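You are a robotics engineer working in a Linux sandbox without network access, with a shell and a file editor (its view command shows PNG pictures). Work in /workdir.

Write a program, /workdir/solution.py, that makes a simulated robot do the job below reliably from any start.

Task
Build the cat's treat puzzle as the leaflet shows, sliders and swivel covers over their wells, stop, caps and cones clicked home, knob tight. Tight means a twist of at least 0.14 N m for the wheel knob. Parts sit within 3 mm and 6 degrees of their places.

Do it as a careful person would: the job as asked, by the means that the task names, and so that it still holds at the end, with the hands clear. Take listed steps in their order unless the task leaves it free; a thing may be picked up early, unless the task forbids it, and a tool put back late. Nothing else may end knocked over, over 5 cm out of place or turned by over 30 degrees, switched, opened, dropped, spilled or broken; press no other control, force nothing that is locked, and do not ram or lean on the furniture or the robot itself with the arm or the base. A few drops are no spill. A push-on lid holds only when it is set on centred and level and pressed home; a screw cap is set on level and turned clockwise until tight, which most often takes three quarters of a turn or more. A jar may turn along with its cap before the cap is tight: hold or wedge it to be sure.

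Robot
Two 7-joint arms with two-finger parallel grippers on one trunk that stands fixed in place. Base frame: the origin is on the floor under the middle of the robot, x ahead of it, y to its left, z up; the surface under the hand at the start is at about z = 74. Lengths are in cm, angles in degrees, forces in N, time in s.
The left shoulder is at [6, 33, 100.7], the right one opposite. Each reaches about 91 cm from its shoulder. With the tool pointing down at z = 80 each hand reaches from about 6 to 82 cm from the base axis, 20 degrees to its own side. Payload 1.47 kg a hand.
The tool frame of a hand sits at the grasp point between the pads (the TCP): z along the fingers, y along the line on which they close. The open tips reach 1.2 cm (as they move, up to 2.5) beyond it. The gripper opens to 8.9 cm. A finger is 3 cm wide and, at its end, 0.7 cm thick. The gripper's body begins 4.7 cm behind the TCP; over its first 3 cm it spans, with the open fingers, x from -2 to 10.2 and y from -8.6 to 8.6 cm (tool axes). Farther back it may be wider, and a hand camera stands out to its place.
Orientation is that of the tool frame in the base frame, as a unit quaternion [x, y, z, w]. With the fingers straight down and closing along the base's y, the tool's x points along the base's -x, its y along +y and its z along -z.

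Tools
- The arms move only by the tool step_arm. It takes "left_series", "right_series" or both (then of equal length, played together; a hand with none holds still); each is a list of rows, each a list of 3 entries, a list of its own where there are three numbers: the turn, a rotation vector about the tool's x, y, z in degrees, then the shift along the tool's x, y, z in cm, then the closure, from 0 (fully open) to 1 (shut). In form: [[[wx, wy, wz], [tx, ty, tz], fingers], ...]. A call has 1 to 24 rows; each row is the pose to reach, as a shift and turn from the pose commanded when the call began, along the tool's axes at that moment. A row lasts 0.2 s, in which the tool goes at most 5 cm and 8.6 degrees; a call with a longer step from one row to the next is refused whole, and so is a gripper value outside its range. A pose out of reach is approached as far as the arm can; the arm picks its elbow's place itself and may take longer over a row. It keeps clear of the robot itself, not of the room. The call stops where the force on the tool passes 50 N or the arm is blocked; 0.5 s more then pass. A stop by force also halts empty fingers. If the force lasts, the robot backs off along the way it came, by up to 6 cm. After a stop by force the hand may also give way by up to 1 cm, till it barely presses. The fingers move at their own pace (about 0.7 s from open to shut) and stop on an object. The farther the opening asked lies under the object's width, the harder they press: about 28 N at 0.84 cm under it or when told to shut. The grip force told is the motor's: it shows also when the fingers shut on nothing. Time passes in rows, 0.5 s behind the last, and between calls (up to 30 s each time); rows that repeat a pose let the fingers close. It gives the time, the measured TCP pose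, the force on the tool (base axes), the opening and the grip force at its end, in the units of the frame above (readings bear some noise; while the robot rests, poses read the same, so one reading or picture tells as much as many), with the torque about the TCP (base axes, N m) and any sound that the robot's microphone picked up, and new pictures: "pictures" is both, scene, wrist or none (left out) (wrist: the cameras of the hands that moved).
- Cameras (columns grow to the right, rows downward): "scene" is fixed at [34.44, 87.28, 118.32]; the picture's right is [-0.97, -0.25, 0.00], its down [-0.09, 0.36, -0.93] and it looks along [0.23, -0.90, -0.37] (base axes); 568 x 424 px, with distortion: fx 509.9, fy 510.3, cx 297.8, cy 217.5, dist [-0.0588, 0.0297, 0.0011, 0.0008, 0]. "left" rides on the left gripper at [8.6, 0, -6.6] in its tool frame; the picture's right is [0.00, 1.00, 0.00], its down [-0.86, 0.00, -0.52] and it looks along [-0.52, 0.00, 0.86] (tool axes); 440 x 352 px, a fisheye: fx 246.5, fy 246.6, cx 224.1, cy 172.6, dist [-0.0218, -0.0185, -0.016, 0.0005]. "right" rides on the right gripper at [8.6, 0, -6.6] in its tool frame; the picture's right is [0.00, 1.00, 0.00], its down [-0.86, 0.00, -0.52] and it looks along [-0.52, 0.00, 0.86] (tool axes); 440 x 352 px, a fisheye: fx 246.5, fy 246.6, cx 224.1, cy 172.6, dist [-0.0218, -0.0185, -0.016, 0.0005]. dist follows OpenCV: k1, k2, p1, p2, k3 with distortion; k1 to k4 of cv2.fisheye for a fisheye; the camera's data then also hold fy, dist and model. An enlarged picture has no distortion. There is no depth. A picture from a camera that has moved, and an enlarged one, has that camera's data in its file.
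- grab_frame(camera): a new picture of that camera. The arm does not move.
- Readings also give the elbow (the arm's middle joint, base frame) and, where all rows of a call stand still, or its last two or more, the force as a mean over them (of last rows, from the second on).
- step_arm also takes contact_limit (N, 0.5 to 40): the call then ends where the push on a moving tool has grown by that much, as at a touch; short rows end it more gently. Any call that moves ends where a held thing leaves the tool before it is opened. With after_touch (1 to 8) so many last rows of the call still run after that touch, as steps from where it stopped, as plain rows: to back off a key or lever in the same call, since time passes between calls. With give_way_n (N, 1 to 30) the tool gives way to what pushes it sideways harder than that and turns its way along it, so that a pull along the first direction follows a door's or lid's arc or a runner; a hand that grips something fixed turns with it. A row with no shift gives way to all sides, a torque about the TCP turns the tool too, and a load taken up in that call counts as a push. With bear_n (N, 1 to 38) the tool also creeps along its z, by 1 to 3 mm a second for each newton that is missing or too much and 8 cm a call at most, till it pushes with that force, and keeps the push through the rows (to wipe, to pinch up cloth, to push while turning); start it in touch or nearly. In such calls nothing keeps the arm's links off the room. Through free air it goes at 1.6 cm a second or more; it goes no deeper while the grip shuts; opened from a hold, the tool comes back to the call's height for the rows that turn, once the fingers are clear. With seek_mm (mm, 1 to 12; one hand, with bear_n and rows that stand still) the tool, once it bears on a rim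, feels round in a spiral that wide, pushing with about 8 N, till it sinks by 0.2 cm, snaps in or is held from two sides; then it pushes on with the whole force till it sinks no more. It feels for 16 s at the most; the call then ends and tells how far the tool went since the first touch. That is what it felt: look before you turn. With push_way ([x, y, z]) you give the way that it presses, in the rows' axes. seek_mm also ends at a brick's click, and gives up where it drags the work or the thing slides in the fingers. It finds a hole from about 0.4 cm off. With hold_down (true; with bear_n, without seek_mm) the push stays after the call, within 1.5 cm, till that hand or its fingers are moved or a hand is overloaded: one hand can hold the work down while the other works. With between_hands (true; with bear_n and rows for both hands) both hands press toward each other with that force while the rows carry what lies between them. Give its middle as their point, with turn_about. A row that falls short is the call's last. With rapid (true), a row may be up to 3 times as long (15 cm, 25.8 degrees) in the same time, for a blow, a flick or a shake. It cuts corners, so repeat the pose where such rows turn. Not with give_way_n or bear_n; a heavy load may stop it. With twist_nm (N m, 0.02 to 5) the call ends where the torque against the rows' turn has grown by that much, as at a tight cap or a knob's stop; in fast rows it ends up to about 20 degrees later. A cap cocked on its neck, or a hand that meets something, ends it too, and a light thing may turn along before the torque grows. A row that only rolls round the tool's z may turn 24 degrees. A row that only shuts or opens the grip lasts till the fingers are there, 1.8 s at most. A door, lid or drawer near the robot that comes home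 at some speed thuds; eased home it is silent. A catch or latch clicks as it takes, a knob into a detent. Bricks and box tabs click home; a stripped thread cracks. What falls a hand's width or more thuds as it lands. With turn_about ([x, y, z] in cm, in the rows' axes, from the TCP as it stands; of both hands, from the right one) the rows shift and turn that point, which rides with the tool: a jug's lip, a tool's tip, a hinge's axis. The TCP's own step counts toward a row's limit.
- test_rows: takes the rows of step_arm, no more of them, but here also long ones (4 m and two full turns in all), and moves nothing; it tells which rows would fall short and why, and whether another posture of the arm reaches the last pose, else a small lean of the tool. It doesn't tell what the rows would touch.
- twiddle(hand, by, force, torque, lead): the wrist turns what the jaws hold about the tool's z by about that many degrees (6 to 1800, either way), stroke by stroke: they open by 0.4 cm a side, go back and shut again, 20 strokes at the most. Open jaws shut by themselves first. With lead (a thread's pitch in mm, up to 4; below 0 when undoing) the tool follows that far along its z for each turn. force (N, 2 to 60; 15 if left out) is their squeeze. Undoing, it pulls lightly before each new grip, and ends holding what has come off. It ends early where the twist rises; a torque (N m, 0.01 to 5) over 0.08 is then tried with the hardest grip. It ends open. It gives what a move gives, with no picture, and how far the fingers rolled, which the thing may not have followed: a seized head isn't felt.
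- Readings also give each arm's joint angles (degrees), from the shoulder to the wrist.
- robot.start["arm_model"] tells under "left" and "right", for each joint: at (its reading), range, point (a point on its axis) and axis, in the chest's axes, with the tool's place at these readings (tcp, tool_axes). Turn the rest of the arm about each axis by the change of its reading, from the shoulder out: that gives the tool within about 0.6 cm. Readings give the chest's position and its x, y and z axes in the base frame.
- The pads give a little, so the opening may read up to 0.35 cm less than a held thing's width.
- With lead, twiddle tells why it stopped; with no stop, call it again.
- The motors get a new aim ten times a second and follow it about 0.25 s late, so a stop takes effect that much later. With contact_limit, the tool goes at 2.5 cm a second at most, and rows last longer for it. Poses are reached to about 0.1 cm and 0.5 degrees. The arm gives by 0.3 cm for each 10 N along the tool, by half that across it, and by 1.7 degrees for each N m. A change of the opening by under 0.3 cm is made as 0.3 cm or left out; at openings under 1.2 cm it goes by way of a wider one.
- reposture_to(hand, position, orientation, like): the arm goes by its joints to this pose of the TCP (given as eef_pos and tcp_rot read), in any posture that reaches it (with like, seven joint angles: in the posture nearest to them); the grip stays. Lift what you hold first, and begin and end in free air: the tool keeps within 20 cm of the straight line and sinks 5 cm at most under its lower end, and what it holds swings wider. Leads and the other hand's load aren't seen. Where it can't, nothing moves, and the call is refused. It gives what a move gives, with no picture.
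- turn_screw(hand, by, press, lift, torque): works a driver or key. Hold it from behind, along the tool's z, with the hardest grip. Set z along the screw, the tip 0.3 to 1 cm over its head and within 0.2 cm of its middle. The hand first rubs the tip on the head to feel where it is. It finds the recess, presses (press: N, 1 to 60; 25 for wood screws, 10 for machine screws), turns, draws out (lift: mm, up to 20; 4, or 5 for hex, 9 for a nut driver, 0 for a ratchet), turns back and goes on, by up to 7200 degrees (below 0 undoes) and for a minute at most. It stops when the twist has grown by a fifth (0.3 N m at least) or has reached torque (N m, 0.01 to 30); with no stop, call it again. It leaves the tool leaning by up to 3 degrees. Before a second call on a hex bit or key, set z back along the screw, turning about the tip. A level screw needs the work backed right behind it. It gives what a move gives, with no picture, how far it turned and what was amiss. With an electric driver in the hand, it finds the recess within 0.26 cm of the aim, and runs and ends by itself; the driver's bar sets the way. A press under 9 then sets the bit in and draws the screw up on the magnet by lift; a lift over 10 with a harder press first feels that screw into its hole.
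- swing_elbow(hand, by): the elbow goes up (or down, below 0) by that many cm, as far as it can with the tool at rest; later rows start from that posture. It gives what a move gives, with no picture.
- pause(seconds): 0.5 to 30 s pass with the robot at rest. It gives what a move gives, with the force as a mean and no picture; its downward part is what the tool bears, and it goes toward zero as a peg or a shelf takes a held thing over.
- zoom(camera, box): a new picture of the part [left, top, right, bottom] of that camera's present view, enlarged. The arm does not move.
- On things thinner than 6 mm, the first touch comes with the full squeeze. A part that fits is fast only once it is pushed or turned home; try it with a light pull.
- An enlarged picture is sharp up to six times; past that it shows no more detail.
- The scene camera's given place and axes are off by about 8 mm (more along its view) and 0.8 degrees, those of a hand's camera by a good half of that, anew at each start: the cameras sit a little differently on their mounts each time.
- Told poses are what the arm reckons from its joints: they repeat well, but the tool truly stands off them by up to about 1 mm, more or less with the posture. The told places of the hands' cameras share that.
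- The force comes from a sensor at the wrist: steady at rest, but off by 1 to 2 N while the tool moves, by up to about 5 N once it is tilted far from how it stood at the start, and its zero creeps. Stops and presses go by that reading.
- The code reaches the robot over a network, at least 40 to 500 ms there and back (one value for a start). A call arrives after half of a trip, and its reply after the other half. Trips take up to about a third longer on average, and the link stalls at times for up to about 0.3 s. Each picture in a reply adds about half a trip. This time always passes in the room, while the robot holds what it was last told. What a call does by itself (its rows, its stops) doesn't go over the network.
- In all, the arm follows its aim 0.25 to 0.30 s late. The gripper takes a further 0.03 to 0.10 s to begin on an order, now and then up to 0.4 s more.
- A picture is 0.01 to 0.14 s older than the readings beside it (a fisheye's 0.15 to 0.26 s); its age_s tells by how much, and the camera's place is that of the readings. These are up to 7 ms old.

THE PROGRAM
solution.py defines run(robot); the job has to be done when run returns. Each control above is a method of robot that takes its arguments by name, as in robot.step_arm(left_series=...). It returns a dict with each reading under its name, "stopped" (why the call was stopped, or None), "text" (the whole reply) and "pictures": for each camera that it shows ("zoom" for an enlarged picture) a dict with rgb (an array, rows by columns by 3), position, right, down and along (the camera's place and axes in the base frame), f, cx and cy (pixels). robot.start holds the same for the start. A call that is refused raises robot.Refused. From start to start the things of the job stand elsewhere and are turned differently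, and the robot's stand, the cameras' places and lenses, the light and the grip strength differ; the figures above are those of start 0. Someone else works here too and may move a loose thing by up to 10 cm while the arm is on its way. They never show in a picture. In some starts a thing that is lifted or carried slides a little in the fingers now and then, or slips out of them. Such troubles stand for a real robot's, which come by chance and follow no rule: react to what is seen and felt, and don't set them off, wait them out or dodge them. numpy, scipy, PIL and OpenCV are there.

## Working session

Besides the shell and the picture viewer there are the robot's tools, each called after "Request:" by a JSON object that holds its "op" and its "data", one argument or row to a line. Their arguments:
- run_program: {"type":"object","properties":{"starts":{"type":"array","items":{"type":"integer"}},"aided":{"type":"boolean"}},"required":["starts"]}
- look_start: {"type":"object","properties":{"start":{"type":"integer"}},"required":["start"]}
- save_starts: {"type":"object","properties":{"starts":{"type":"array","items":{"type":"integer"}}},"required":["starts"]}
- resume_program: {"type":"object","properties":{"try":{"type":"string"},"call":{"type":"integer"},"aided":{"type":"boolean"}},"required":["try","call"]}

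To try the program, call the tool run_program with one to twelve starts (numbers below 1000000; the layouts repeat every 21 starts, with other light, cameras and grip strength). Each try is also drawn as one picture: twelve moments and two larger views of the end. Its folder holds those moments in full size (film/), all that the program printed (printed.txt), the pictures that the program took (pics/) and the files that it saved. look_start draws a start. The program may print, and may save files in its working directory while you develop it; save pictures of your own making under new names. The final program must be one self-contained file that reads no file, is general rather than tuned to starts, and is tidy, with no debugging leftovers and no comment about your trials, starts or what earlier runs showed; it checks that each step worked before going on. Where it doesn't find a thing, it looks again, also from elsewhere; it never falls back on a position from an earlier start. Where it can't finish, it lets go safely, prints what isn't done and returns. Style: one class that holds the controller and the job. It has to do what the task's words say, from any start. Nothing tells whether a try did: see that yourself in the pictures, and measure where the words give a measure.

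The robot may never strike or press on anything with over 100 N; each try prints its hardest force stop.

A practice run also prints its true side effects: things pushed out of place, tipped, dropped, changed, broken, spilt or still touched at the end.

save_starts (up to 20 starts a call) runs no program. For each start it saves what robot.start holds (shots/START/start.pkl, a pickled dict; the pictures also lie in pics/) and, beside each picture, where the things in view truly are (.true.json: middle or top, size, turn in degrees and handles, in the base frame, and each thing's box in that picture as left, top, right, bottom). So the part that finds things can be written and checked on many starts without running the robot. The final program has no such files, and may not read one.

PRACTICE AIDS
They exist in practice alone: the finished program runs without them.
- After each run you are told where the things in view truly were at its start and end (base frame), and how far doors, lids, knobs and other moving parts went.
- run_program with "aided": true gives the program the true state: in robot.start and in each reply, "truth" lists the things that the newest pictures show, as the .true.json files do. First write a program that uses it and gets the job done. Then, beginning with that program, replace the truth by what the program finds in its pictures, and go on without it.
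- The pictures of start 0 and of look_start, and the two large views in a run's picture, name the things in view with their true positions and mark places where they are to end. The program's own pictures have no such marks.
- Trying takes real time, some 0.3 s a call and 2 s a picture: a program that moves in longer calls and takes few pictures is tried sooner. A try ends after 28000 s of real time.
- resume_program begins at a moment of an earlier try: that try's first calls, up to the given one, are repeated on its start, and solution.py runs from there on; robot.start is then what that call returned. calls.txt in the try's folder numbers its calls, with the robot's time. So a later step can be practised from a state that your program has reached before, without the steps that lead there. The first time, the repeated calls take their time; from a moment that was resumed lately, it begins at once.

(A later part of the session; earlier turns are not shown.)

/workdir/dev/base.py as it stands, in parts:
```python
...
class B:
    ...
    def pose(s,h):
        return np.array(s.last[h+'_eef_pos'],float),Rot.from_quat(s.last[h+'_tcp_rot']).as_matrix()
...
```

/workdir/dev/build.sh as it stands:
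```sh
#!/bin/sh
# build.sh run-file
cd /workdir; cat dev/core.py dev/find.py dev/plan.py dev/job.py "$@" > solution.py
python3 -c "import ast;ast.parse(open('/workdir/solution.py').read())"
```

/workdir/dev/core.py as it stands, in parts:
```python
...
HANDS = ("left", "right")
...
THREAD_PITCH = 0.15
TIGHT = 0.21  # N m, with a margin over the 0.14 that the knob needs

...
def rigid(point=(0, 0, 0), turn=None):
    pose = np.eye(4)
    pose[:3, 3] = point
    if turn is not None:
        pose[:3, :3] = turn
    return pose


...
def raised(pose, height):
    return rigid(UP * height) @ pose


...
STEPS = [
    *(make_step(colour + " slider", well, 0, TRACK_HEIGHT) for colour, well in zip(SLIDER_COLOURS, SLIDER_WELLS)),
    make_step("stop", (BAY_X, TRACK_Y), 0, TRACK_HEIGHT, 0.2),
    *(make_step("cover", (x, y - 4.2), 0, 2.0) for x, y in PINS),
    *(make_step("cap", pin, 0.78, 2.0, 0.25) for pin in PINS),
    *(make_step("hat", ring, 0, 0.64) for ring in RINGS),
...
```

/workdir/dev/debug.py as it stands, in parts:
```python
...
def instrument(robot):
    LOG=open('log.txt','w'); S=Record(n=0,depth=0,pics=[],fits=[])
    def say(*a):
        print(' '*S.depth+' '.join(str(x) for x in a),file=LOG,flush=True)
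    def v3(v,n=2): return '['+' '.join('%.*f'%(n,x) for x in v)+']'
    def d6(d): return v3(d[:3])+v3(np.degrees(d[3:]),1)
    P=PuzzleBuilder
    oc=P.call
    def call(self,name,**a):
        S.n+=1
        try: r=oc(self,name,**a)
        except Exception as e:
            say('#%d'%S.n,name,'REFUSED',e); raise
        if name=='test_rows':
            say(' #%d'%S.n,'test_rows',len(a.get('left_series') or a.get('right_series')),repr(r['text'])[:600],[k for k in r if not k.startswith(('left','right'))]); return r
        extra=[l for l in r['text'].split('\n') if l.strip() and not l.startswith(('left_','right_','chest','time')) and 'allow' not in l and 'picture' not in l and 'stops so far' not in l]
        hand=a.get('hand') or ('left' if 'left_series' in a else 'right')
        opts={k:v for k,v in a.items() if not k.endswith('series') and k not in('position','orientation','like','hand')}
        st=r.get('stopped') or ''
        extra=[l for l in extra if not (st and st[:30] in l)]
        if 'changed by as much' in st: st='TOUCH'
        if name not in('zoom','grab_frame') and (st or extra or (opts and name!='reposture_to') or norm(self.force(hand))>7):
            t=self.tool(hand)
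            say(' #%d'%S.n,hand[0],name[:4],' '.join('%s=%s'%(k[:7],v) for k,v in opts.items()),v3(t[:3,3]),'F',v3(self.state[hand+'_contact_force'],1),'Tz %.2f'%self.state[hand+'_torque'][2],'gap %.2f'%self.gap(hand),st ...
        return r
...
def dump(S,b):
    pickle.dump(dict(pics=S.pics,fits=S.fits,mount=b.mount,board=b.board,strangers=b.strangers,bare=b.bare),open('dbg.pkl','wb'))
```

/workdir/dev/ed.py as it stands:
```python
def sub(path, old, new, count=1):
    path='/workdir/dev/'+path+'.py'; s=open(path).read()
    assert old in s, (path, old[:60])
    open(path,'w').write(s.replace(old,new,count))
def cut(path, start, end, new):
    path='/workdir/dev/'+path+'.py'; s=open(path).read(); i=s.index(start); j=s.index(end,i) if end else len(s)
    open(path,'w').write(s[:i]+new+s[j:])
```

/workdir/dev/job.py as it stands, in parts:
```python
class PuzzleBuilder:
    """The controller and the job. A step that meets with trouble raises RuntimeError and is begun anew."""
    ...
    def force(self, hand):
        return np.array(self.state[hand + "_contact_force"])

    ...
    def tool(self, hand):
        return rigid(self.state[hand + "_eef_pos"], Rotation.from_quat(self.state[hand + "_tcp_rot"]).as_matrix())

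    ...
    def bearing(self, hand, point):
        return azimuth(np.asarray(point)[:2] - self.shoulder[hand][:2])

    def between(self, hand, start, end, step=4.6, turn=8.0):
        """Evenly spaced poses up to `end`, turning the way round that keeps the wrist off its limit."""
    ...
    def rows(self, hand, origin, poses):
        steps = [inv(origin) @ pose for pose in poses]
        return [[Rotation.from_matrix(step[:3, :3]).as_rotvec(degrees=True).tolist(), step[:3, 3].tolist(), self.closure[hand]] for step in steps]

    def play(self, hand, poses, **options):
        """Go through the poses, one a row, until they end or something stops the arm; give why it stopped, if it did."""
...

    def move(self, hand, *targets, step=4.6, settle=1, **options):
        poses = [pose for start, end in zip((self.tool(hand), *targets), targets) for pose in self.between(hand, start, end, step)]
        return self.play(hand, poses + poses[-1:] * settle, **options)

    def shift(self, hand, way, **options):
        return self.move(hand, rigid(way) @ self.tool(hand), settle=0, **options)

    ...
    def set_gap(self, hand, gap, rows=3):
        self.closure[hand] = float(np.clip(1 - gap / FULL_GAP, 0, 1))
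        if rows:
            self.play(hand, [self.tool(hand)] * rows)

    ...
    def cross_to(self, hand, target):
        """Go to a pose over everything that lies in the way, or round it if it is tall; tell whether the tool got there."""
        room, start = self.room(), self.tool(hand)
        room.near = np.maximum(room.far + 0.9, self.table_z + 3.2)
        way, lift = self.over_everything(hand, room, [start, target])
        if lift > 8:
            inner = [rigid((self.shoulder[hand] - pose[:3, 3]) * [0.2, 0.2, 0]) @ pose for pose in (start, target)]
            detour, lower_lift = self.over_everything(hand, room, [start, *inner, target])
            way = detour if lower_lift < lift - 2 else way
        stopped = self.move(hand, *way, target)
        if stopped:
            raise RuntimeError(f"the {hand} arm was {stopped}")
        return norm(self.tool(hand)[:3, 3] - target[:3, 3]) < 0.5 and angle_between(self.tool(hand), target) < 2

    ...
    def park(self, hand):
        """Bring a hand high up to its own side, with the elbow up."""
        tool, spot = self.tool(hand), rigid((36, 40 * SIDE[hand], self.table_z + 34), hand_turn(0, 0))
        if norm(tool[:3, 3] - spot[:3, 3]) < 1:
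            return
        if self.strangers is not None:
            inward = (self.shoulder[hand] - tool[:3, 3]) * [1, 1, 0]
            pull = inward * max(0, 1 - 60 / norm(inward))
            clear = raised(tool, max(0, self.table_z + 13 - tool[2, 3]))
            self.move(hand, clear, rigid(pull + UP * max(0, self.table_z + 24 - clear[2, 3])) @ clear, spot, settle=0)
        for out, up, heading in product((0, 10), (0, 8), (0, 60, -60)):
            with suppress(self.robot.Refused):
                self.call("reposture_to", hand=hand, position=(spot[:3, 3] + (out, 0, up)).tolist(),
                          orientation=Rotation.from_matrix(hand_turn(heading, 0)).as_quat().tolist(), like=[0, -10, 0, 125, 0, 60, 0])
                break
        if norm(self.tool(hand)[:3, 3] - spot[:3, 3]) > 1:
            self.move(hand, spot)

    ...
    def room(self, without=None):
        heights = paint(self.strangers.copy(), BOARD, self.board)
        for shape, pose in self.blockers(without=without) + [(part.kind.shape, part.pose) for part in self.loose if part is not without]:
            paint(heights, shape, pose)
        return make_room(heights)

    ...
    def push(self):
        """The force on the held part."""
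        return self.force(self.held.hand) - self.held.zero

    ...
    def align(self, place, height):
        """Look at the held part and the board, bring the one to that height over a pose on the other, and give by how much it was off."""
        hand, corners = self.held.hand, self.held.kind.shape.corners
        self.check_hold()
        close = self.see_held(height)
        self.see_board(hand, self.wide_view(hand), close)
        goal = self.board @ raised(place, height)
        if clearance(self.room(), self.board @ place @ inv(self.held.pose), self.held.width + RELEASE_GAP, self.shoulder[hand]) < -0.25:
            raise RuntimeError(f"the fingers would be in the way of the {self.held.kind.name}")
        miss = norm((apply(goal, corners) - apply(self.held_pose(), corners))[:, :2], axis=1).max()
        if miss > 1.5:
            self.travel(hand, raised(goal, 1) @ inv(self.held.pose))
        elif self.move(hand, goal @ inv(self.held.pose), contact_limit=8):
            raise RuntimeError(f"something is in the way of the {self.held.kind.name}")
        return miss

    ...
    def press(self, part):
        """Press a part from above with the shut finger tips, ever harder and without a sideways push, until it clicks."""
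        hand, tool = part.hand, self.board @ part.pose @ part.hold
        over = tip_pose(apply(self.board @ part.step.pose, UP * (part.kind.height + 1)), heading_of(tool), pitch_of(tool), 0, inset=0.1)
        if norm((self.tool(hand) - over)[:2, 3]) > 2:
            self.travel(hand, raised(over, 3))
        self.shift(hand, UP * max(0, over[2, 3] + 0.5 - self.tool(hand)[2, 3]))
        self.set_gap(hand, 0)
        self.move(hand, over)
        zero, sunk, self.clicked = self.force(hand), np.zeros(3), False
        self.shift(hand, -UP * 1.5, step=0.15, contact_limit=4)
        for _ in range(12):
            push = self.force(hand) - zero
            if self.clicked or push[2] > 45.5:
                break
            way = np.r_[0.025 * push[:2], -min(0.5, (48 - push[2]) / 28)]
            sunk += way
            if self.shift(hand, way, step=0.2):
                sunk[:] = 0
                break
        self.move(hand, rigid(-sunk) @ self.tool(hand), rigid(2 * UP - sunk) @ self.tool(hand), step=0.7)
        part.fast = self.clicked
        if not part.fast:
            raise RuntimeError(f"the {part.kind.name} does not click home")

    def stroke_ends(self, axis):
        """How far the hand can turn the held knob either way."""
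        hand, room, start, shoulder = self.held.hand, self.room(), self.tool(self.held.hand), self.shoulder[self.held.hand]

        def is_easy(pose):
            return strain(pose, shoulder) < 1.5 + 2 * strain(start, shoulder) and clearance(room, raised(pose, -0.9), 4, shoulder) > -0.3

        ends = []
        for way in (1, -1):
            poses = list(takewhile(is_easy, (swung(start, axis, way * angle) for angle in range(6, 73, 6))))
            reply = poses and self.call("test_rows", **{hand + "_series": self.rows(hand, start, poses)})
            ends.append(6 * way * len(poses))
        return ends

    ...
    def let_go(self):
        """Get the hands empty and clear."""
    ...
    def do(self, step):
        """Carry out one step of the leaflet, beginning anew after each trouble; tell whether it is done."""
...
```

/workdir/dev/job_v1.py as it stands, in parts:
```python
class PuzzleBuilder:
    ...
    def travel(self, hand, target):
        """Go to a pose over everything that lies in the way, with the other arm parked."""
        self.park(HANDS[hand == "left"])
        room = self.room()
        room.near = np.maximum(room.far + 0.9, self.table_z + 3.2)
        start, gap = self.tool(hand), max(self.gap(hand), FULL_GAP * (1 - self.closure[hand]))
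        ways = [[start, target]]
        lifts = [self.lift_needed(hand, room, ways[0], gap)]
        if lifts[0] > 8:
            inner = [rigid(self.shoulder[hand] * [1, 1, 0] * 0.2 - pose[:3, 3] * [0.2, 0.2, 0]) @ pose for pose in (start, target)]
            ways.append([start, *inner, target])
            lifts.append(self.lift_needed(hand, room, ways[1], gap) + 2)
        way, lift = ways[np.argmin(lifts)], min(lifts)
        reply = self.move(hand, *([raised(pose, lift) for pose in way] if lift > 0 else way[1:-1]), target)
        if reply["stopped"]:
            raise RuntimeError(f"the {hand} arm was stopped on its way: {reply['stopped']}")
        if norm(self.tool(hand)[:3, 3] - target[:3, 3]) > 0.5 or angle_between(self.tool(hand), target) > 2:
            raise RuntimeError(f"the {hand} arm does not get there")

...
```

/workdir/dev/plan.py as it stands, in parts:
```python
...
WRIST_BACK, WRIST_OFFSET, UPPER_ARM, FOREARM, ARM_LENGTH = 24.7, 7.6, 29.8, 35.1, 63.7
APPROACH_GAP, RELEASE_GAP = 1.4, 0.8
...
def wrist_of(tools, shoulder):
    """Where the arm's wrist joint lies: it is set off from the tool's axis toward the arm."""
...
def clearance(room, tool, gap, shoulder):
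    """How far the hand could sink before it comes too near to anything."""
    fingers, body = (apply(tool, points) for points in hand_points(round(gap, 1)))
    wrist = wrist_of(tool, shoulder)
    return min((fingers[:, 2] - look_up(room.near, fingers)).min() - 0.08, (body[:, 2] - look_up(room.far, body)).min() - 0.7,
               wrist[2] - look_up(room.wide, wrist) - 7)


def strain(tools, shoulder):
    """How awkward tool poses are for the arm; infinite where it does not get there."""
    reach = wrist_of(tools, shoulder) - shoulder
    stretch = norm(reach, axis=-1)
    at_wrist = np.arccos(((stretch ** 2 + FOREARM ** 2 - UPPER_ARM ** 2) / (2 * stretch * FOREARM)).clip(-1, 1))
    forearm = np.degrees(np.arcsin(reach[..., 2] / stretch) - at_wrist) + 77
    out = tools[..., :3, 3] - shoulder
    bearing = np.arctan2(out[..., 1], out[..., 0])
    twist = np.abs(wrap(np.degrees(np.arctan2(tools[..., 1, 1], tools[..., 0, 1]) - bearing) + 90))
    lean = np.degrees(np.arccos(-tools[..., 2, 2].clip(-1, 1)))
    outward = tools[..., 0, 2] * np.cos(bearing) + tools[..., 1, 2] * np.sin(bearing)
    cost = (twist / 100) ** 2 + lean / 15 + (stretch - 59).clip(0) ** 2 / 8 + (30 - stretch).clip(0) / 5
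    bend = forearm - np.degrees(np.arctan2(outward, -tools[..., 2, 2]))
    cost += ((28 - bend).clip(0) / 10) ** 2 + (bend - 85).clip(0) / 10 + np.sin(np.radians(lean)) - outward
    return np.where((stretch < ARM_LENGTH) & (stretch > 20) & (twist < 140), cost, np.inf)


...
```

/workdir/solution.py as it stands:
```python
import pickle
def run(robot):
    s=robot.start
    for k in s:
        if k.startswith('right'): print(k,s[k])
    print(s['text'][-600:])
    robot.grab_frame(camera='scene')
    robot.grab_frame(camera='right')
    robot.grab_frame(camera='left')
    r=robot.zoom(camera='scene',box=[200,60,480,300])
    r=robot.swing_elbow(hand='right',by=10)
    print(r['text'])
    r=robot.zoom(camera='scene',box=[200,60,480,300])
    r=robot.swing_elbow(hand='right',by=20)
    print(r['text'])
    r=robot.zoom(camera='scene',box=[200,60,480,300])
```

View /workdir/v/a.png

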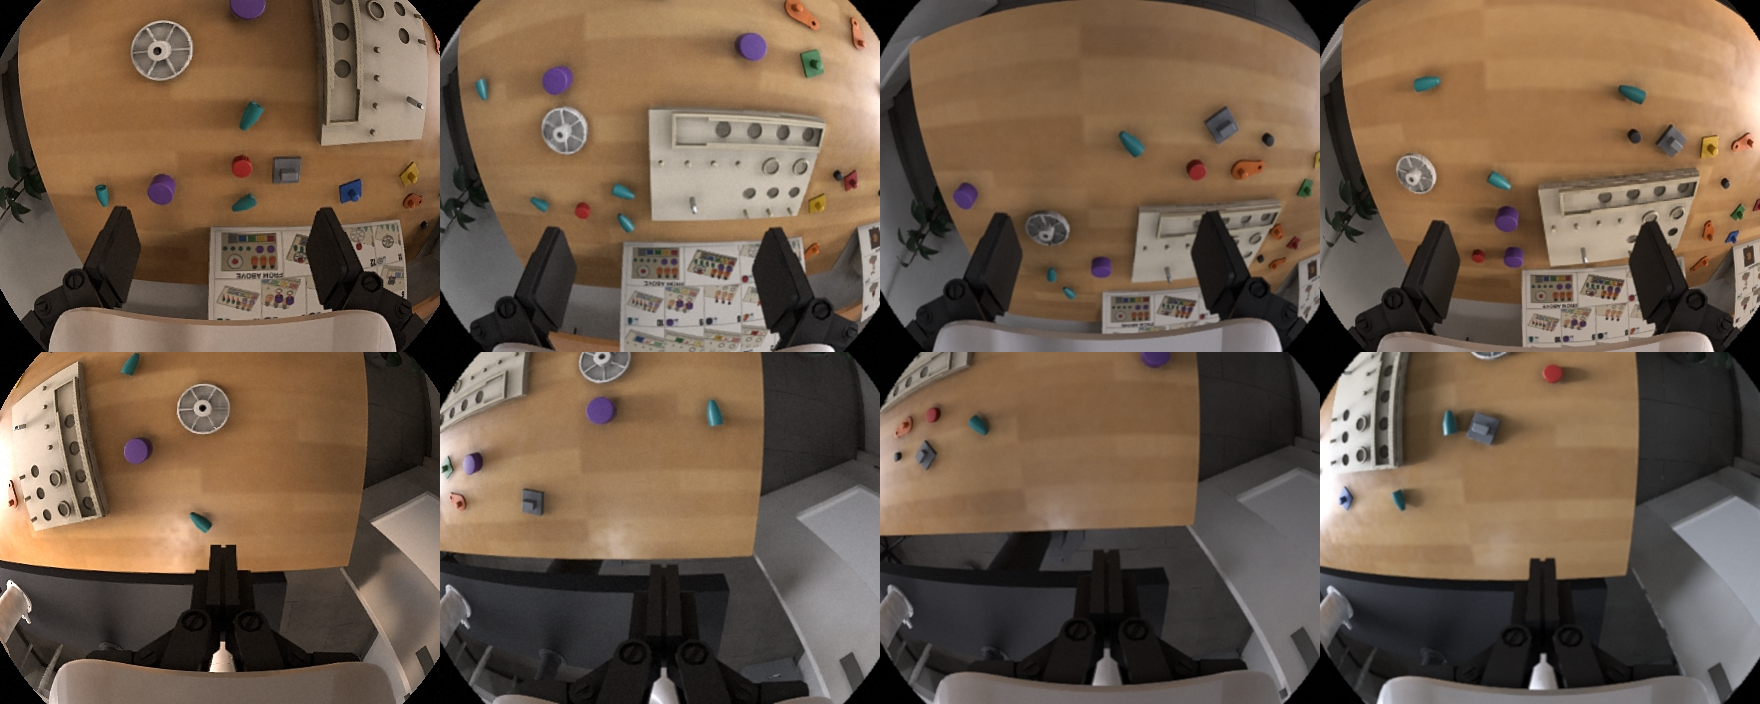

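```bash
cd /workdir; grep -l leant runs/*/log.txt; grep -h leant runs/*/log.txt | cut -c1-60,150-300; for s in 0 6 2 10; do echo "-- $s"; grep -E 'LOWERED|^==' runs/012_start$s/log.txt | grep -A3 False | grep -v '^--' | cut -c1-135; done; grep -B12 -A16 'LOWERED cone False' runs/012_start10/log.txt | head -50 | cut -c1-150
```

```text
runs/011_start6/log.txt
runs/012_start6/log.txt
 #2301 r step  [63.06 -37.07 80.88] F [-1.4 0.9 0.6] Tz -0.1the measured one the right forearm leant on something, up to 27 N / stops so far: 47, the hardest at 61 N
 #590 r step  [62.30 -37.27 80.59] F [-0.5 -0.3 0.2] Tz 0.01he measured one the right forearm leant on something, up to 17 N
-- 0
 LOWERED cone False beside -0.3 left 0.88 calls 6 gave(tool) [0.00 0.02] board [0.01 -0.02] pitch 1 [25 34 9 99 -7 47 15]
 LOWERED cone True beside 1.5 left 0.16 calls 1 gave(tool) [0.07 -0.01] board [0.07 0.03] pitch 1 [25 34 9 100 -8 46 15]
== cone #544 t=810
 LOWERED cone True beside 0.1 left 0.20 calls 1 gave(tool) [0.07 0.03] board [0.07 0.01] pitch 1 [36 41 -5 88 4 50 -8]
-- 6
 LOWERED red slider False beside 2.3 left 0.92 calls 5 gave(tool) [-0.01 -0.03] board [-0.03 0.01] pitch -0 [25 45 15 80 -13 57 -3]
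 LOWERED red slider True beside 0.0 left 0.01 calls 1 gave(tool) [0.06 0.03] board [0.06 0.02] pitch -1 [25 46 14 79 -13 58 -3]
== yellow slider #84 t=152
 LOWERED yellow slider True beside -0.7 left 0.06 calls 1 gave(tool) [0.00 0.01] board [0.00 -0.01] pitch 0 [19 47 22 80 -19 57 -45]
 LOWERED green slider False beside 2.6 left 0.89 calls 4 gave(tool) [0.07 0.04] board [0.08 0.00] pitch -0 [21 46 21 78 -18 59 -15]
 LOWERED green slider True beside 0.5 left -0.05 calls 1 gave(tool) [0.01 -0.00] board [0.01 0.01] pitch -0 [21 47 21 80 -18 57 -16]
== blue slider #144 t=238
 LOWERED blue slider True beside 2.3 left 0.05 calls 1 gave(tool) [0.00 0.00] board [-0.00 0.00] pitch 1 [15 49 29 79 -24 58 -42]
 LOWERED cone False beside 0.2 left 0.83 calls 7 gave(tool) [-0.03 0.07] board [0.07 0.01] pitch -1 [24 58 15 58 -14 66 9]
 LOWERED cone True beside -0.5 left 0.12 calls 3 gave(tool) [0.03 0.01] board [0.00 0.03] pitch -2 [25 60 15 55 -14 69 8]
== cone #453 t=710
 LOWERED cone True beside 0.8 left 0.11 calls 3 gave(tool) [0.09 0.11] board [0.12 -0.08] pitch -1 [14 55 26 67 -24 64 -33]
 LOWERED cone False beside -0.3 left 0.86 calls 6 gave(tool) [-0.02 -0.03] board [0.00 -0.04] pitch -1 [9 44 18 84 -16 56 -28]
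 LOWERED cone True beside 1.0 left 0.09 calls 1 gave(tool) [0.07 0.03] board [-0.04 0.06] pitch -1 [9 44 18 84 -16 55 -27]
== wheel #650 t=1048
 LOWERED wheel True beside 0.2 left -0.01 calls 1 gave(tool) [0.01 0.02] board [0.01 0.02] pitch 9 [18 53 9 68 -9 50 -1]
-- 2
 LOWERED stop False beside 1.9 left 1.16 calls 4 gave(tool) [0.04 0.07] board [0.04 -0.07] pitch -6 [14 55 14 60 -10 71 31]
 LOWERED stop True beside -1.0 left 0.25 calls 1 gave(tool) [0.14 -0.06] board [0.14 0.06] pitch -6 [14 55 14 61 -10 70 31]
== cover #197 t=288
 LOWERED cover True beside -0.7 left 0.01 calls 1 gave(tool) [0.06 -0.02] board [0.05 -0.02] pitch 0 [24 19 9 123 -5 38 -12]
-- 10
 LOWERED red slider False beside 3.0 left 0.79 calls 4 gave(tool) [-0.15 0.10] board [-0.08 -0.16] pitch 10 [19 48 18 77 -10 47 -23]
 LOWERED red slider True beside 0.9 left -0.17 calls 1 gave(tool) [0.09 -0.04] board [0.06 0.08] pitch 11 [20 50 18 77 -10 46 -23]
== yellow slider #79 t=152
 LOWERED yellow slider True beside -1.2 left 0.01 calls 3 gave(tool) [-0.02 0.08] board [0.08 -0.02] pitch -3 [26 62 16 51 -13 71 37]
 LOWERED cone False beside 0.3 left 0.68 calls 8 gave(tool) [0.02 0.06] board [0.06 -0.01] pitch 10 [13 52 18 73 -18 48 4]
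 LOWERED cone True beside 0.4 left 0.04 calls 1 gave(tool) [0.04 0.06] board [0.07 0.01] pitch 14 [11 49 18 80 -19 40 6]
== cone #506 t=867
 LOWERED cone True beside 0.1 left 0.13 calls 3 gave(tool) [0.01 -0.01] board [0.01 0.01] pitch 9 [10 63 31 57 -24 59 -39]
 LOWERED cone False beside -0.7 left 0.81 calls 7 gave(tool) [-0.00 0.09] board [0.02 -0.09] pitch -1 [24 58 -2 56 2 66 98]
 LOWERED cone True beside 0.4 left 0.09 calls 1 gave(tool) [-0.01 -0.01] board [-0.01 0.01] pitch 0 [25 59 -2 56 2 66 98]
== cone #674 t=1165
 LOWERED cone False beside 0.1 left 0.79 calls 7 gave(tool) [-0.02 0.07] board [0.05 0.05] pitch -0 [9 55 20 65 -18 64 -32]
 LOWERED cone True beside -0.8 left 0.12 calls 1 gave(tool) [0.03 0.04] board [-0.01 0.05] pitch -0 [9 56 20 65 -18 63 -33]
== wheel #737 t=1266
 LOWERED wheel True beside 0.7 left -0.07 calls 1 gave(tool) [0.04 -0.02] board [-0.03 0.03] pitch 19 [21 58 3 61 -8 42 13]
 picked left final pitch 10 cost 1.6 gap 2.20 [26 46 21 86 -23 41 12]
 held #467 [0.05 0.08 -0.02][-0.2 0.1 -0.2] sh 1.00/52 x1
 board #468 [0.05 -0.04 -0.04][-0.0 0.0 0.1] z 76.21 sh 0.78/667 x1
 #469 l step contact=8 [69.59 3.23 80.79] F [-0.1 0.2 0.7] Tz -0.01 gap 2.20  
 held #470 [0.01 0.00 -0.00][-0.1 0.2 -0.0] sh 1.00/52 x1
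 board #471 [-0.05 0.01 -0.01][-0.0 0.0 0.1] z 76.21 sh 0.78/558 x1
 #472 l step contact=8 [69.58 3.22 80.81] F [-0.1 0.2 0.6] Tz -0.01 gap 2.20  
 #473 l step contact=4 [69.56 3.20 80.03] F [-0.5 0.1 0.2] Tz 0.00 gap 2.20 TOUCH 
 #476 l step  [69.56 3.20 80.07] F [-1.6 0.7 7.0] Tz 0.00 gap 2.20  
 #477 l step  [69.56 3.20 80.07] F [-3.2 1.7 9.8] Tz 0.00 gap 2.20  
 #478 l step  [69.60 3.17 80.02] F [-3.1 1.5 11.1] Tz 0.00 gap 2.20  
 #479 l step  [69.61 3.15 80.00] F [-2.2 1.0 11.8] Tz 0.00 gap 2.20  
 LOWERED cone False beside 0.3 left 0.68 calls 8 gave(tool) [0.02 0.06] board [0.06 -0.01] pitch 10 [13 52 18 73 -18 48 4]
 held #482 [-0.09 -0.00 -0.00][0.3 -3.5 0.6] sh 0.97/53 x1
 board #483 [0.01 -0.03 0.02][0.0 -0.0 -0.0] z 76.23 sh 0.80/577 x1
 #484 l step contact=8 [69.48 3.35 80.93] F [0.2 0.1 0.4] Tz -0.03 gap 2.20  
 held #485 [0.04 -0.02 -0.02][0.1 -0.5 0.1] sh 1.00/54 x1
 board #486 [-0.06 0.05 0.01][0.0 -0.0 -0.0] z 76.24 sh 0.78/556 x1
 #487 l step contact=8 [69.37 3.37 80.77] F [0.2 0.4 0.6] Tz -0.03 gap 2.20  
 #488 l step contact=4 [69.38 3.30 79.34] F [0.1 0.4 1.0] Tz -0.02 gap 2.20 TOUCH 
 LOWERED cone True beside 0.4 left 0.04 calls 1 gave(tool) [0.04 0.06] board [0.07 0.01] pitch 14 [11 49 18 80 -19 40 6]
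 #494 l step contact=4 [69.63 3.17 82.80] F [0.3 0.3 1.6] Tz -0.03 gap 0.00 TOUCH 
 #496 l step  [69.71 3.13 82.79] F [-2.3 1.7 12.0] Tz -0.02 gap 0.00  
 #497 l step  [69.85 3.05 82.78] F [-1.4 1.0 16.8] Tz -0.01 gap 0.00  
 #498 l step  [69.85 3.06 82.78] F [-3.8 1.7 21.9] Tz 0.00 gap 0.00  
 #499 l step  [69.84 3.07 82.78] F [-6.1 3.6 27.8] Tz 0.01 gap 0.00  
 #500 l step  [69.82 3.08 82.77] F [-4.9 2.7 32.3] Tz 0.00 gap 0.00  
 #501 l step  [69.79 3.07 82.74] F [-6.6 3.9 37.3] Tz -0.03 gap 0.00  
 #502 l step  [69.63 3.16 82.65] F [-8.9 4.7 41.9] Tz -0.03 gap 0.00  heard: snap
--
 picked right final pitch 0 cost 2.8 gap 2.20 [6 29 18 111 -14 41 4]
 held #645 [0.01 0.06 0.09][0.4 0.0 -0.2] sh 1.00/52 x1
 board #646 [-0.11 -0.02 0.05][-0.0 0.1 -0.2] z 76.18 sh 0.80/722 x1
 #647 r step contact=8 [69.77 -5.22 80.72] F [0.9 0.9 1.2] Tz 0.01 gap 2.20  
 held #648 [-0.03 -0.02 0.01][0.1 0.3 -0.2] sh 0.98/52 x1
 board #649 [-0.03 0.00 0.02][-0.0 -0.0 -0.0] z 76.20 sh 0.81/680 x1
 #650 r step contact=8 [69.90 -5.26 80.77] F [0.9 0.9 1.3] Tz 0.01 gap 2.20  
 #651 r step contact=4 [69.84 -5.27 80.04] F [1.0 1.0 1.3] Tz 0.02 gap 2.20 TOUCH 
 #653 r step  [69.84 -5.27 80.04] F [-2.0 -0.3 7.0] Tz 0.03 gap 2.20  
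 #654 r step  [69.84 -5.27 80.04] F [-1.6 -0.3 8.8] Tz 0.03 gap 2.20  
 #655 r step  [69.84 -5.27 80.04] F [-2.9 -0.8 11.4] Tz 0.03 gap 2.20  
 #656 r step  [69.82 -5.28 80.04] F [-1.8 -0.4 13.5] Tz 0.02 gap 2.20  
 LOWERED cone False beside -0.7 left 0.81 calls 7 gave(tool) [-0.00 0.09] board [0.02 -0.09] pitch -1 [24 58 -2 56 2 66 98]
 held #659 [-0.01 0.02 0.01][-0.2 -0.2 -0.2] sh 0.98/52 x1
 board #660 [0.01 -0.01 0.04][-0.0 -0.0 -0.0] z 76.25 sh 0.81/681 x1
 #661 r step contact=8 [69.79 -5.27 80.78] F [0.9 0.9 1.2] Tz 0.00 gap 2.20  
 #662 r step contact=4 [69.80 -5.26 79.34] F [0.9 0.9 2.0] Tz 0.01 gap 2.20 TOUCH 
 LOWERED cone True beside 0.4 left 0.09 calls 1 gave(tool) [-0.01 -0.01] board [-0.01 0.01] pitch 0 [25 59 -2 56 2 66 98]
 #668 r step contact=4 [69.82 -5.20 82.65] F [0.8 0.9 2.1] Tz 0.02 gap 0.00 TOUCH 
 #669 r step  [69.84 -5.18 82.63] F [-0.4 0.3 7.7] Tz 0.02 gap 0.00  
```

```bash
cd /workdir; for s in 0 6 2 10; do echo "-- $s"; awk '/^==/{k=$2} /heard/{match($0,/F \[[^]]*\]/); printf "%s %s; ", k, substr($0,RSTART+2,RLENGTH-2)}' runs/012_start$s/log.txt; echo; grep -h 'heard' runs/012_start$s/log.txt | sed 's/.*heard/heard/' | sort | uniq -c; awk '/>> review/{f=1} f&&/CHECK/' runs/012_start$s/log.txt | awk '{printf "%s ", $0; print ""}' | cut -c1-100 | sed 's/ CHECK #[0-9]*//' | paste - - ; done
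```

```text
-- 0
stop [-8.3 -5.5 23.1]; cap [-5.4 6.1 25.4]; cap [-4.4 4.5 19.5]; cap [-6.9 5.7 26.8]; cone [-7.1 -6.1 32.2]; cone [-4.4 -3.0 14.6]; cone [-7.8 -6.0 40.3]; cone [-7.5 -4.9 38.6]; 
      8 heard: snap
 red slider [-0.01 -0.05 0.01][-0.3 -0.1 -179.7] False  	 yellow slider [-0.01 -0.08 -0.00][-0.0 0.0 -0.4] True  
 green slider [-0.05 0.07 -0.00][0.0 -0.0 -179.4] True  	 blue slider [-0.02 0.02 -0.00][-0.0 0.0 -0.4] True sh 0.70/63 x4 
 stop [0.10 -0.07 -0.00][-0.0 -0.0 1.0] True sh 0.70/102 x8 	 cover [0.04 0.03 -0.00][-0.0 0.0 0.6] True sh 0.70/102 x8 
 cover [0.00 0.02 -0.01][-0.0 -0.0 0.8] True sh 0.70/102 x8 	 cover [0.04 -0.08 -0.00][-0.0 0.0 0.7] True sh 0.70/102 x8 
 cap [-0.06 -0.01 -0.00][-0.0 0.0 -134.6] True sh 0.70/102 x8 	 cap [-0.04 -0.08 -0.00][0.0 0.0 -45.6] True sh 0.70/102 x8 
 cap [-0.04 -0.03 -0.00][0.0 0.0 -45.0] True sh 0.70/102 x8 	 hat [0.07 -0.04 0.00][-0.0 0.0 1.4] True sh 0.70/102 x8 
 hat [0.03 0.06 -0.01][-0.0 -0.0 28.7] True sh 0.70/102 x8 	 cone [-0.03 0.00 -0.00][0.0 -0.0 60.5] True sh 0.89/38 x9 
 cone [0.13 0.06 -0.00][-0.0 0.0 -1.1] True sh 0.89/39 x13 	 cone [0.02 0.00 -0.00][0.0 -0.0 -0.5] True sh 0.89/38 x17 
 cone [0.03 0.00 -0.00][-0.0 0.0 -0.1] True sh 0.94/53 x18 	 wheel [0.04 0.09 -0.04][-0.1 0.0 29.1] True sh 0.97/239 x19 
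 knob [0.00 0.01 -0.01][0.0 -0.0 86.2] True sh 0.97/48 x20 	 red slider [0.00 -0.03 0.01][-0.3 -0.2 -179.7] True sh 0.97/59 x1 
-- 6
stop [-3.0 3.5 41.7]; cap [-6.1 0.5 25.5]; cap [-6.7 1.2 25.2]; cap [-5.4 1.3 24.1]; cone [-9.2 -6.0 39.7]; cone [-9.8 4.3 30.7]; cone [-8.6 -3.7 25.8]; cone [-8.3 -3.8 26.7]; 
      8 heard: snap
 red slider [-0.07 -0.04 -0.00][0.1 0.0 179.9] True  	 yellow slider [0.03 0.05 0.00][-0.0 -0.1 0.2] True  
 green slider [0.08 -0.01 -0.00][-0.0 -0.0 179.4] True  	 blue slider [0.01 0.03 -0.00][0.0 0.0 -0.1] True sh 0.55/13 x4 
 stop [0.10 -0.47 -0.00][0.1 -0.0 -177.3] True sh 0.61/101 x8 	 cover [-0.02 0.02 -0.00][-0.0 -0.1 0.6] True sh 0.61/101 x8 
 cover [-0.03 0.05 0.00][0.0 -0.0 -0.4] True sh 0.61/101 x8 	 cover [-0.04 0.08 -0.00][0.0 0.0 -0.5] True sh 0.61/101 x8 
 cap [0.09 0.00 -0.00][0.0 -0.0 74.4] True sh 0.61/101 x8 	 cap [0.03 -0.03 -0.00][0.0 -0.0 60.5] True sh 0.61/101 x8 
 cap [-0.01 -0.04 -0.00][-0.0 -0.0 60.0] True sh 0.61/101 x8 	 hat [0.05 0.10 -0.02][0.0 0.0 134.0] True sh 0.61/101 x8 
 hat [-0.04 0.12 -0.01][0.0 -0.0 89.3] True sh 0.61/101 x8 	 cone [0.02 0.04 -0.00][-0.0 -0.1 120.9] True sh 0.70/53 x12 
 cone [0.04 0.03 -0.00][-0.0 0.0 44.4] True sh 0.97/39 x13 	 cone [0.04 0.05 -0.00][0.0 0.0 157.4] True sh 0.97/38 x17 
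 cone [0.02 0.03 -0.00][0.0 0.0 150.1] True sh 1.00/53 x18 	 wheel [-0.04 0.08 -0.03][-0.1 0.1 75.7] True sh 1.00/242 x19 
 knob [-0.01 -0.02 -0.01][0.0 -0.0 88.3] True sh 1.00/48 x20 	 stop [0.05 -0.02 0.00][-0.3 -0.3 -178.9] True sh 0.77/92 x4 
-- 2
stop [-7.5 -2.9 41.7]; cap [-3.8 1.3 14.6]; cap [-6.0 1.9 21.8]; cap [-5.8 -5.2 29.4]; cone [-7.1 -5.5 42.2]; cone [-6.5 -4.0 24.5]; cone [-7.2 -4.1 23.8]; cone [-7.9 -3.5 30.6]; 
      8 heard: snap
 red slider [0.00 0.04 -0.00][-0.0 0.0 0.0] True  	 yellow slider [0.08 0.06 0.00][-0.0 -0.1 -179.9] True  
 green slider [0.10 0.01 -0.00][-0.0 -0.0 -0.4] True  	 blue slider [0.03 0.04 -0.00][-0.0 0.0 0.0] True sh 0.72/61 x1 
 stop [0.09 -0.06 0.00][-0.0 -0.1 0.3] True sh 0.72/106 x5 	 cover [0.27 0.03 -0.00][-0.1 -0.0 2.7] True sh 0.72/106 x5 
 cover [0.11 -0.01 -0.01][-0.1 -0.0 0.5] True sh 0.72/106 x5 	 cover [0.12 -0.02 -0.00][-0.0 0.1 0.8] True sh 0.72/106 x5 
 cap [0.07 -0.10 -0.00][0.0 0.0 -38.8] True sh 0.72/106 x5 	 cap [-0.00 0.01 -0.00][0.0 0.0 0.1] True sh 0.72/106 x5 
 cap [0.00 -0.11 -0.00][0.0 0.0 -29.4] True sh 0.72/106 x5 	 hat [0.10 0.10 -0.01][0.0 0.0 22.6] True sh 0.72/106 x5 
 hat [0.18 0.06 -0.01][-0.0 -0.0 45.0] True sh 0.72/106 x5 	 cone [-0.01 0.00 -0.00][-0.1 -0.0 15.5] True sh 0.75/52 x6 
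 cone [0.03 0.03 -0.00][-0.0 0.0 -0.1] True sh 0.82/38 x7 	 cone [0.05 -0.05 -0.00][0.0 -0.0 14.4] True sh 0.82/38 x8 
 cone [0.01 0.03 -0.00][-0.0 0.0 74.1] True sh 0.87/52 x9 	 wheel [0.04 0.07 -0.02][0.0 0.1 14.6] True sh 0.95/236 x10 
 knob [-0.03 0.04 -0.01][0.0 0.0 -45.5] True sh 0.95/48 x14 	 cover [0.20 0.03 0.01][0.1 -0.0 2.9] True sh 0.95/77 x1 
-- 10
stop [-6.4 -3.0 25.5]; cap [-5.2 1.3 23.4]; cap [-3.9 1.7 26.7]; cap [-2.6 1.6 18.3]; cone [-8.9 4.7 41.9]; cone [-5.8 3.1 26.5]; cone [-2.7 -0.9 12.9]; cone [-6.8 -2.3 24.1]; 
      8 heard: snap
 red slider [0.13 -0.01 -0.00][-0.1 0.0 178.8] True  	 yellow slider [0.06 0.06 0.00][0.2 -0.0 -179.4] True  
 green slider [0.02 0.10 -0.00][0.0 -0.0 -179.9] True  	 blue slider [0.10 0.05 -0.00][-0.0 0.0 -0.4] True sh 0.82/8 x1 
 stop [0.16 -0.07 0.01][-0.0 0.1 178.5] True sh 0.82/88 x2 	 cover [0.07 0.05 -0.00][-0.0 -0.0 0.9] True sh 0.82/88 x2 
 cover [0.04 -0.03 0.00][0.1 -0.0 0.8] True sh 0.82/88 x2 	 cover [-0.10 -0.04 -0.00][0.1 -0.0 -1.0] True sh 0.82/88 x2 
 cap [0.12 0.02 -0.00][0.0 0.0 -179.9] True sh 0.82/88 x2 	 cap [0.07 -0.09 -0.00][-0.0 -0.0 89.3] True sh 0.82/88 x2 
 cap [0.07 0.06 -0.00][-0.0 -0.0 149.7] True sh 0.82/88 x2 	 hat [-0.06 0.04 -0.01][-0.0 -0.0 -148.6] True sh 0.82/88 x2 
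 hat [0.03 0.15 -0.01][0.0 0.0 89.2] True sh 0.82/88 x2 	 cone [0.07 0.05 -0.00][0.0 -0.1 105.6] True sh 0.82/51 x3 
 cone [0.05 0.11 -0.00][0.0 0.0 60.7] True sh 0.82/39 x7 	 cone [-0.02 0.13 -0.00][0.0 -0.0 -23.6] True sh 0.82/38 x11 
 cone [-0.04 0.01 -0.00][0.0 0.1 126.9] True sh 0.94/51 x15 	 wheel [-0.03 0.06 -0.02][-0.1 0.0 46.5] True sh 0.94/244 x16 
 knob [0.02 0.17 -0.00][0.0 -0.0 -174.4] True sh 0.94/48 x20 	
```

```bash
cd /workdir; cat > /tmp/e.py <<'EOF'
exec(open('/workdir/dev/ed.py').read())
cut('plan',"    def move(self, hand, *targets","    def shift(self",'''    def path(self, hand, targets, step=4.6, settle=1):
        poses = [pose for start, end in zip((self.tool(hand), *targets), targets) for pose in self.between(hand, start, end, step)]
        return poses + poses[-1:] * settle

    def move(self, hand, *targets, step=4.6, settle=1, **options):
        return self.play(hand, self.path(hand, targets, step, settle), **options)

    def sweep(self, hand, *targets):
        """Make a long move in legs; an elbow that swings out sideways, toward the room, is brought up again after each."""
        poses, shoulder = self.path(hand, targets), self.shoulder[hand]
        while poses:
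            leg = list(takewhile(lambda pose: pose[:3, 2] @ poses[0][:3, 2] > 0.95, poses))
            stopped, poses = self.play(hand, leg), poses[len(leg):]
            if stopped:
                return stopped
            sideways = rot("z", self.bearing(hand, wrist_of(self.tool(hand), shoulder)))[:, 1]
            if abs((self.state[hand + "_elbow"] - shoulder) @ sideways) > 10:
                self.call("swing_elbow", hand=hand, by=20)
        return None

''')
sub('plan',"stopped = self.move(hand, *way, target)","stopped = self.sweep(hand, *way, target)")
sub('plan',"self.move(hand, clear, rigid(pull + UP * max(0, self.table_z + 24 - clear[2, 3])) @ clear, spot, settle=0)","self.sweep(hand, clear, rigid(pull + UP * max(0, self.table_z + 24 - clear[2, 3])) @ clear, spot)")
EOF
grep -n "def move" dev/*.py | head
```

```text
dev/base.py:13:    def move(s,h,p=None,R=None,g=None,step=4.5,hold=0,**kw):
dev/job.py:79:    def move(self, hand, *targets, step=4.6, settle=1, **options):
dev/job0.py:37:    def move(self, hand, *targets, step=4.6, settle=2, **options):
dev/job_v1.py:63:    def move(self, hand, *targets, step=4.6, settle=1, **options):
dev/job_v2.py:64:    def move(self, hand, *targets, step=4.6, settle=1, **options):
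dev/sol_012.py:923:    def move(self, hand, *targets, step=4.6, settle=1, **options):
```

```bash
cd /workdir; head -c 300 dev/plan.py; echo ....; head -c 300 dev/job.py; sed -i "s/cut('plan'/cut('job'/; s/sub('plan'/sub('job'/" /tmp/e.py; cat >> /tmp/e.py <<'EOF'
sub('plan',"""    reach = wrist_of(tools, shoulder) - shoulder
""","""    wrist = wrist_of(tools, shoulder)
    reach = wrist - shoulder
""")
sub('plan',"""    return np.where((stretch < ARM_LENGTH)""","""    cost += (np.abs(wrist[..., 1]) - 50).clip(0) / 2
    return np.where((stretch < ARM_LENGTH)""")
sub('job',"""        if clearance(self.room(), self.board @ place @ inv(self.held.pose), self.held.width + RELEASE_GAP, self.shoulder[hand]) < -0.25:
""","""        room = self.room()
        room.near = room.heights
        if clearance(room, self.board @ place @ inv(self.held.pose), self.held.width + RELEASE_GAP, self.shoulder[hand]) < -0.35:
""")
sub('job',"""        zero, sunk, self.clicked = self.force(hand), np.zeros(3), False
""","""        zero, sunk, self.clicked = self.force(hand), np.zeros(3), False
        down = -UP - 0.25 * rot("z", self.bearing(hand, over[:3, 3]))[:, 0]  # the arm gives outward as well as upward
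""")
sub('job',"""            way = np.r_[0.025 * push[:2], -min(0.5, (48 - push[2]) / 28)]
""","""            way = push * [0.02, 0.02, 0] + down * min(0.5, (48 - push[2]) / 28)
""")
sub('core',"TIGHT = 0.21","TIGHT = 0.25")
sub('job',"""            reply = poses and self.call("test_rows", **{hand + "_series": self.rows(hand, start, poses)})
""","""            while poses and "every row is in reach" not in self.call("test_rows", **{hand + "_series": self.rows(hand, start, poses)})["text"]:
                poses = poses[:-2]
""")
sub('debug',"""        hand=a.get('hand') or ('left' if 'left_series' in a else 'right')
""","""        hand=a.get('hand') or ('left' if 'left_series' in a else 'right')
        S.arm.append((S.n,name,hand,self.state['time_s'],self.state[hand+'_joint angles'],self.state[hand+'_elbow'],self.state[hand+'_eef_pos']))
        if abs(self.state[hand+'_elbow'][1])>50 or name=='swing_elbow': say('  elbow #%d'%S.n,name[:5],hand,v3(self.state[hand+'_elbow'],0),v3(self.state[hand+'_joint angles'],0))
""")
sub('debug',"pics=[],fits=[])","pics=[],fits=[],arm=[])")
sub('debug',"dict(pics=S.pics,","dict(arm=S.arm,pics=S.pics,")
sub('debug',"and 'stops so far' not in l]","and 'stops so far' not in l and name!='swing_elbow' or 'leant' in l]")
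sub('debug',"(opts and name!='reposture_to')","(opts and name not in('reposture_to','swing_elbow'))")
EOF
python3 /tmp/e.py; sed -n '/def strain/,/^def tip_pose/p' dev/plan.py
```

```text
# ---------------------------------------------------------------- room and reach

FINE_CELL, FINE_SIZE = CELL / 2, 2 * np.array(GRID.shape[:2])
WRIST_BACK, WRIST_OFFSET, UPPER_ARM, FOREARM, ARM_LENGTH = 24.7, 7.6, 29.8, 35.1, 63.7
APPROACH_GAP, RELEASE_GAP = 1.4, 0.8


def paint(chart, shape, pos....


class PuzzleBuilder:
    """The controller and the job. A step that meets with trouble raises RuntimeError and is begun anew."""

    def __init__(self, robot):
        self.robot = robot
        self.state = dict(robot.start)
        self.closure = {hand: 0.0 for hand in HANDS}
        self.shouldef strain(tools, shoulder):
    """How awkward tool poses are for the arm; infinite where it does not get there."""
    wrist = wrist_of(tools, shoulder)
    reach = wrist - shoulder
    stretch = norm(reach, axis=-1)
    at_wrist = np.arccos(((stretch ** 2 + FOREARM ** 2 - UPPER_ARM ** 2) / (2 * stretch * FOREARM)).clip(-1, 1))
    forearm = np.degrees(np.arcsin(reach[..., 2] / stretch) - at_wrist) + 77
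    out = tools[..., :3, 3] - shoulder
    bearing = np.arctan2(out[..., 1], out[..., 0])
    twist = np.abs(wrap(np.degrees(np.arctan2(tools[..., 1, 1], tools[..., 0, 1]) - bearing) + 90))
    lean = np.degrees(np.arccos(-tools[..., 2, 2].clip(-1, 1)))
    outward = tools[..., 0, 2] * np.cos(bearing) + tools[..., 1, 2] * np.sin(bearing)
    cost = (twist / 100) ** 2 + lean / 15 + (stretch - 59).clip(0) ** 2 / 8 + (30 - stretch).clip(0) / 5
    bend = forearm - np.degrees(np.arctan2(outward, -tools[..., 2, 2]))
    cost += ((28 - bend).clip(0) / 10) ** 2 + (bend - 85).clip(0) / 10 + np.sin(np.radians(lean)) - outward
    cost += (np.abs(wrist[..., 1]) - 50).clip(0) / 2
    return np.where((stretch < ARM_LENGTH) & (stretch > 20) & (twist < 140), cost, np.inf)


def tip_pose(point, heading, pitch, gap, inset=0.375):
```

```bash
cd /workdir; cat > /tmp/e.py <<'EOF'
exec(open('/workdir/dev/ed.py').read())
sub('job',"stopped, poses = self.play(hand, leg), poses[len(leg):]","stopped, poses = self.move(hand, *leg, settle=0), poses[len(leg):]")
EOF
python3 /tmp/e.py; grep -B1 -A4 -h 'step.*left the tool' runs/0*/log.txt | cut -c1-150 | head -60
cat > dev/run_drop.py <<'EOF'
def run(robot):
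    S=instrument(robot); b=PuzzleBuilder(robot); t=time.time()
    import builtins
    globals()['print']=lambda *a,**k:(builtins.print(*a,**k) if 'file' in k or 'rouble' not in str(a[0]) else None)
    rng=np.random.default_rng(int(abs(robot.start['pictures']['scene']['position'][0])*1000))
    todo=set()
    osw=PuzzleBuilder.sweep
    def sweep(self,hand,*targets):
        if self.held and self.held.kind.form in todo and len(targets)>4:
            todo.discard(self.held.kind.form)
            poses=self.path(hand,targets); k=max(2,int(len(poses)*rng.uniform(.15,.95)))
            rows=self.rows(hand,self.tool(hand),poses[:min(24,k+2)])
            for r in rows[-3:]: r[2]=0.3
            self.call('step_arm',**{hand+'_series':rows})
            S.say(' DROPPED #%d'%S.n,self.held.kind.name,self.tool(hand)[:3,3].round(1),(inv(self.board)@self.tool(hand))[:3,3].round(1))
            self.set_gap(hand,0)
            return 'stopped: the held thing left the tool (test)'
        return osw(self,hand,*targets)
    PuzzleBuilder.sweep=sweep
    try:
        for hand in HANDS: b.park(hand)
        for i in (0,5,8,11,13,17,18):
            todo.add(STEPS[i].kind.form)
            if i==18:
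                PuzzleBuilder.screw=lambda self: setattr(self,'clicked',True); STEPS[18].pose=raised(STEPS[18].pose,.7); STEPS[18].rests_at=.22
            print(STEPS[i].kind.name,b.do(STEPS[i]),S.n,end='; ')
        b.let_go()
    except Exception: S.say(traceback.format_exc()); print('CRASH')
    finally:
        S.say('END calls',S.n,'real %.0f cpu %.0f'%(time.time()-t,time.process_time())); dump(S,b)
EOF
sh dev/build.sh dev/debug.py dev/run_drop.py
```

```text
 picked right final pitch 0 cost 0.0 gap 2.58 [-15 2 -0 148 0 30 1]
 #124 r step  [49.65 -17.56 84.46] F [-0.5 0.7 -0.2] Tz 0.00 gap 0.00 stopped in row 7 (right hand): the held thing left the tool; the commanded pose 
!! travel #124 RuntimeError('the right arm was stopped on its way: stopped in row 7 (right hand): the held thing left the tool; the commanded pose is 
 >> recover #124
 #125 r paus seconds=1 [49.63 -17.62 84.46] F [-0.4 0.2 -0.5] Tz 0.01 gap 0.00  
 look_round #125 wheel [50 -18 81]
--
 picked right final pitch 10 cost 1.6 gap 2.01 [49 60 33 67 -35 52 12]
 #307 r step  [42.45 23.55 80.37] F [-0.2 0.5 -0.4] Tz -0.02 gap 0.00 stopped in row 7 (right hand): the held thing left the tool; the commanded pose 
!! travel #307 RuntimeError('the right arm was stopped in row 7 (right hand): the held thing left the tool; the commanded pose is now the measured one
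 >> recover #307
 #308 r paus seconds=1 [42.44 23.56 80.35] F [-0.2 0.4 -0.1] Tz -0.01 gap 0.00  
 look_round #308 cap [43 24 77]
--
 picked right relay[48 -32] pitch -35 cost 10.6 gap 2.21 [-15 46 35 90 -30 89 0]
 #605 r step  [49.87 -28.83 81.39] F [0.1 1.3 -0.7] Tz -0.05 gap 0.00 stopped in row 13 (right hand): the held thing left the tool; the commanded pose
!! travel #605 RuntimeError('the right arm was stopped in row 13 (right hand): the held thing left the tool; the commanded pose is now the measured on
 >> recover #605
 #606 r paus seconds=1 [49.89 -28.83 81.37] F [-0.1 1.2 -0.5] Tz -0.03 gap 0.00  stops so far: 2
 look_round #606 cone [50 -29 78]
--
 picked left final pitch -0 cost 1.9 gap 1.58 [-1 14 6 132 -2 34 25]
 #86 l step  [54.02 21.82 80.97] F [-0.1 0.0 -0.2] Tz 0.00 gap 0.00 stopped in row 5 (left hand): the held thing left the tool; the commanded pose is 
!! travel #86 RuntimeError('the left arm was stopped in row 5 (left hand): the held thing left the tool; the commanded pose is now the measured one')
 >> recover #86
 #87 r paus seconds=1 [35.99 -40.04 107.99] F [0.3 0.4 0.6] Tz 0.01 gap 0.00  
 look_round #88 yellow slider [54 22 79]
```

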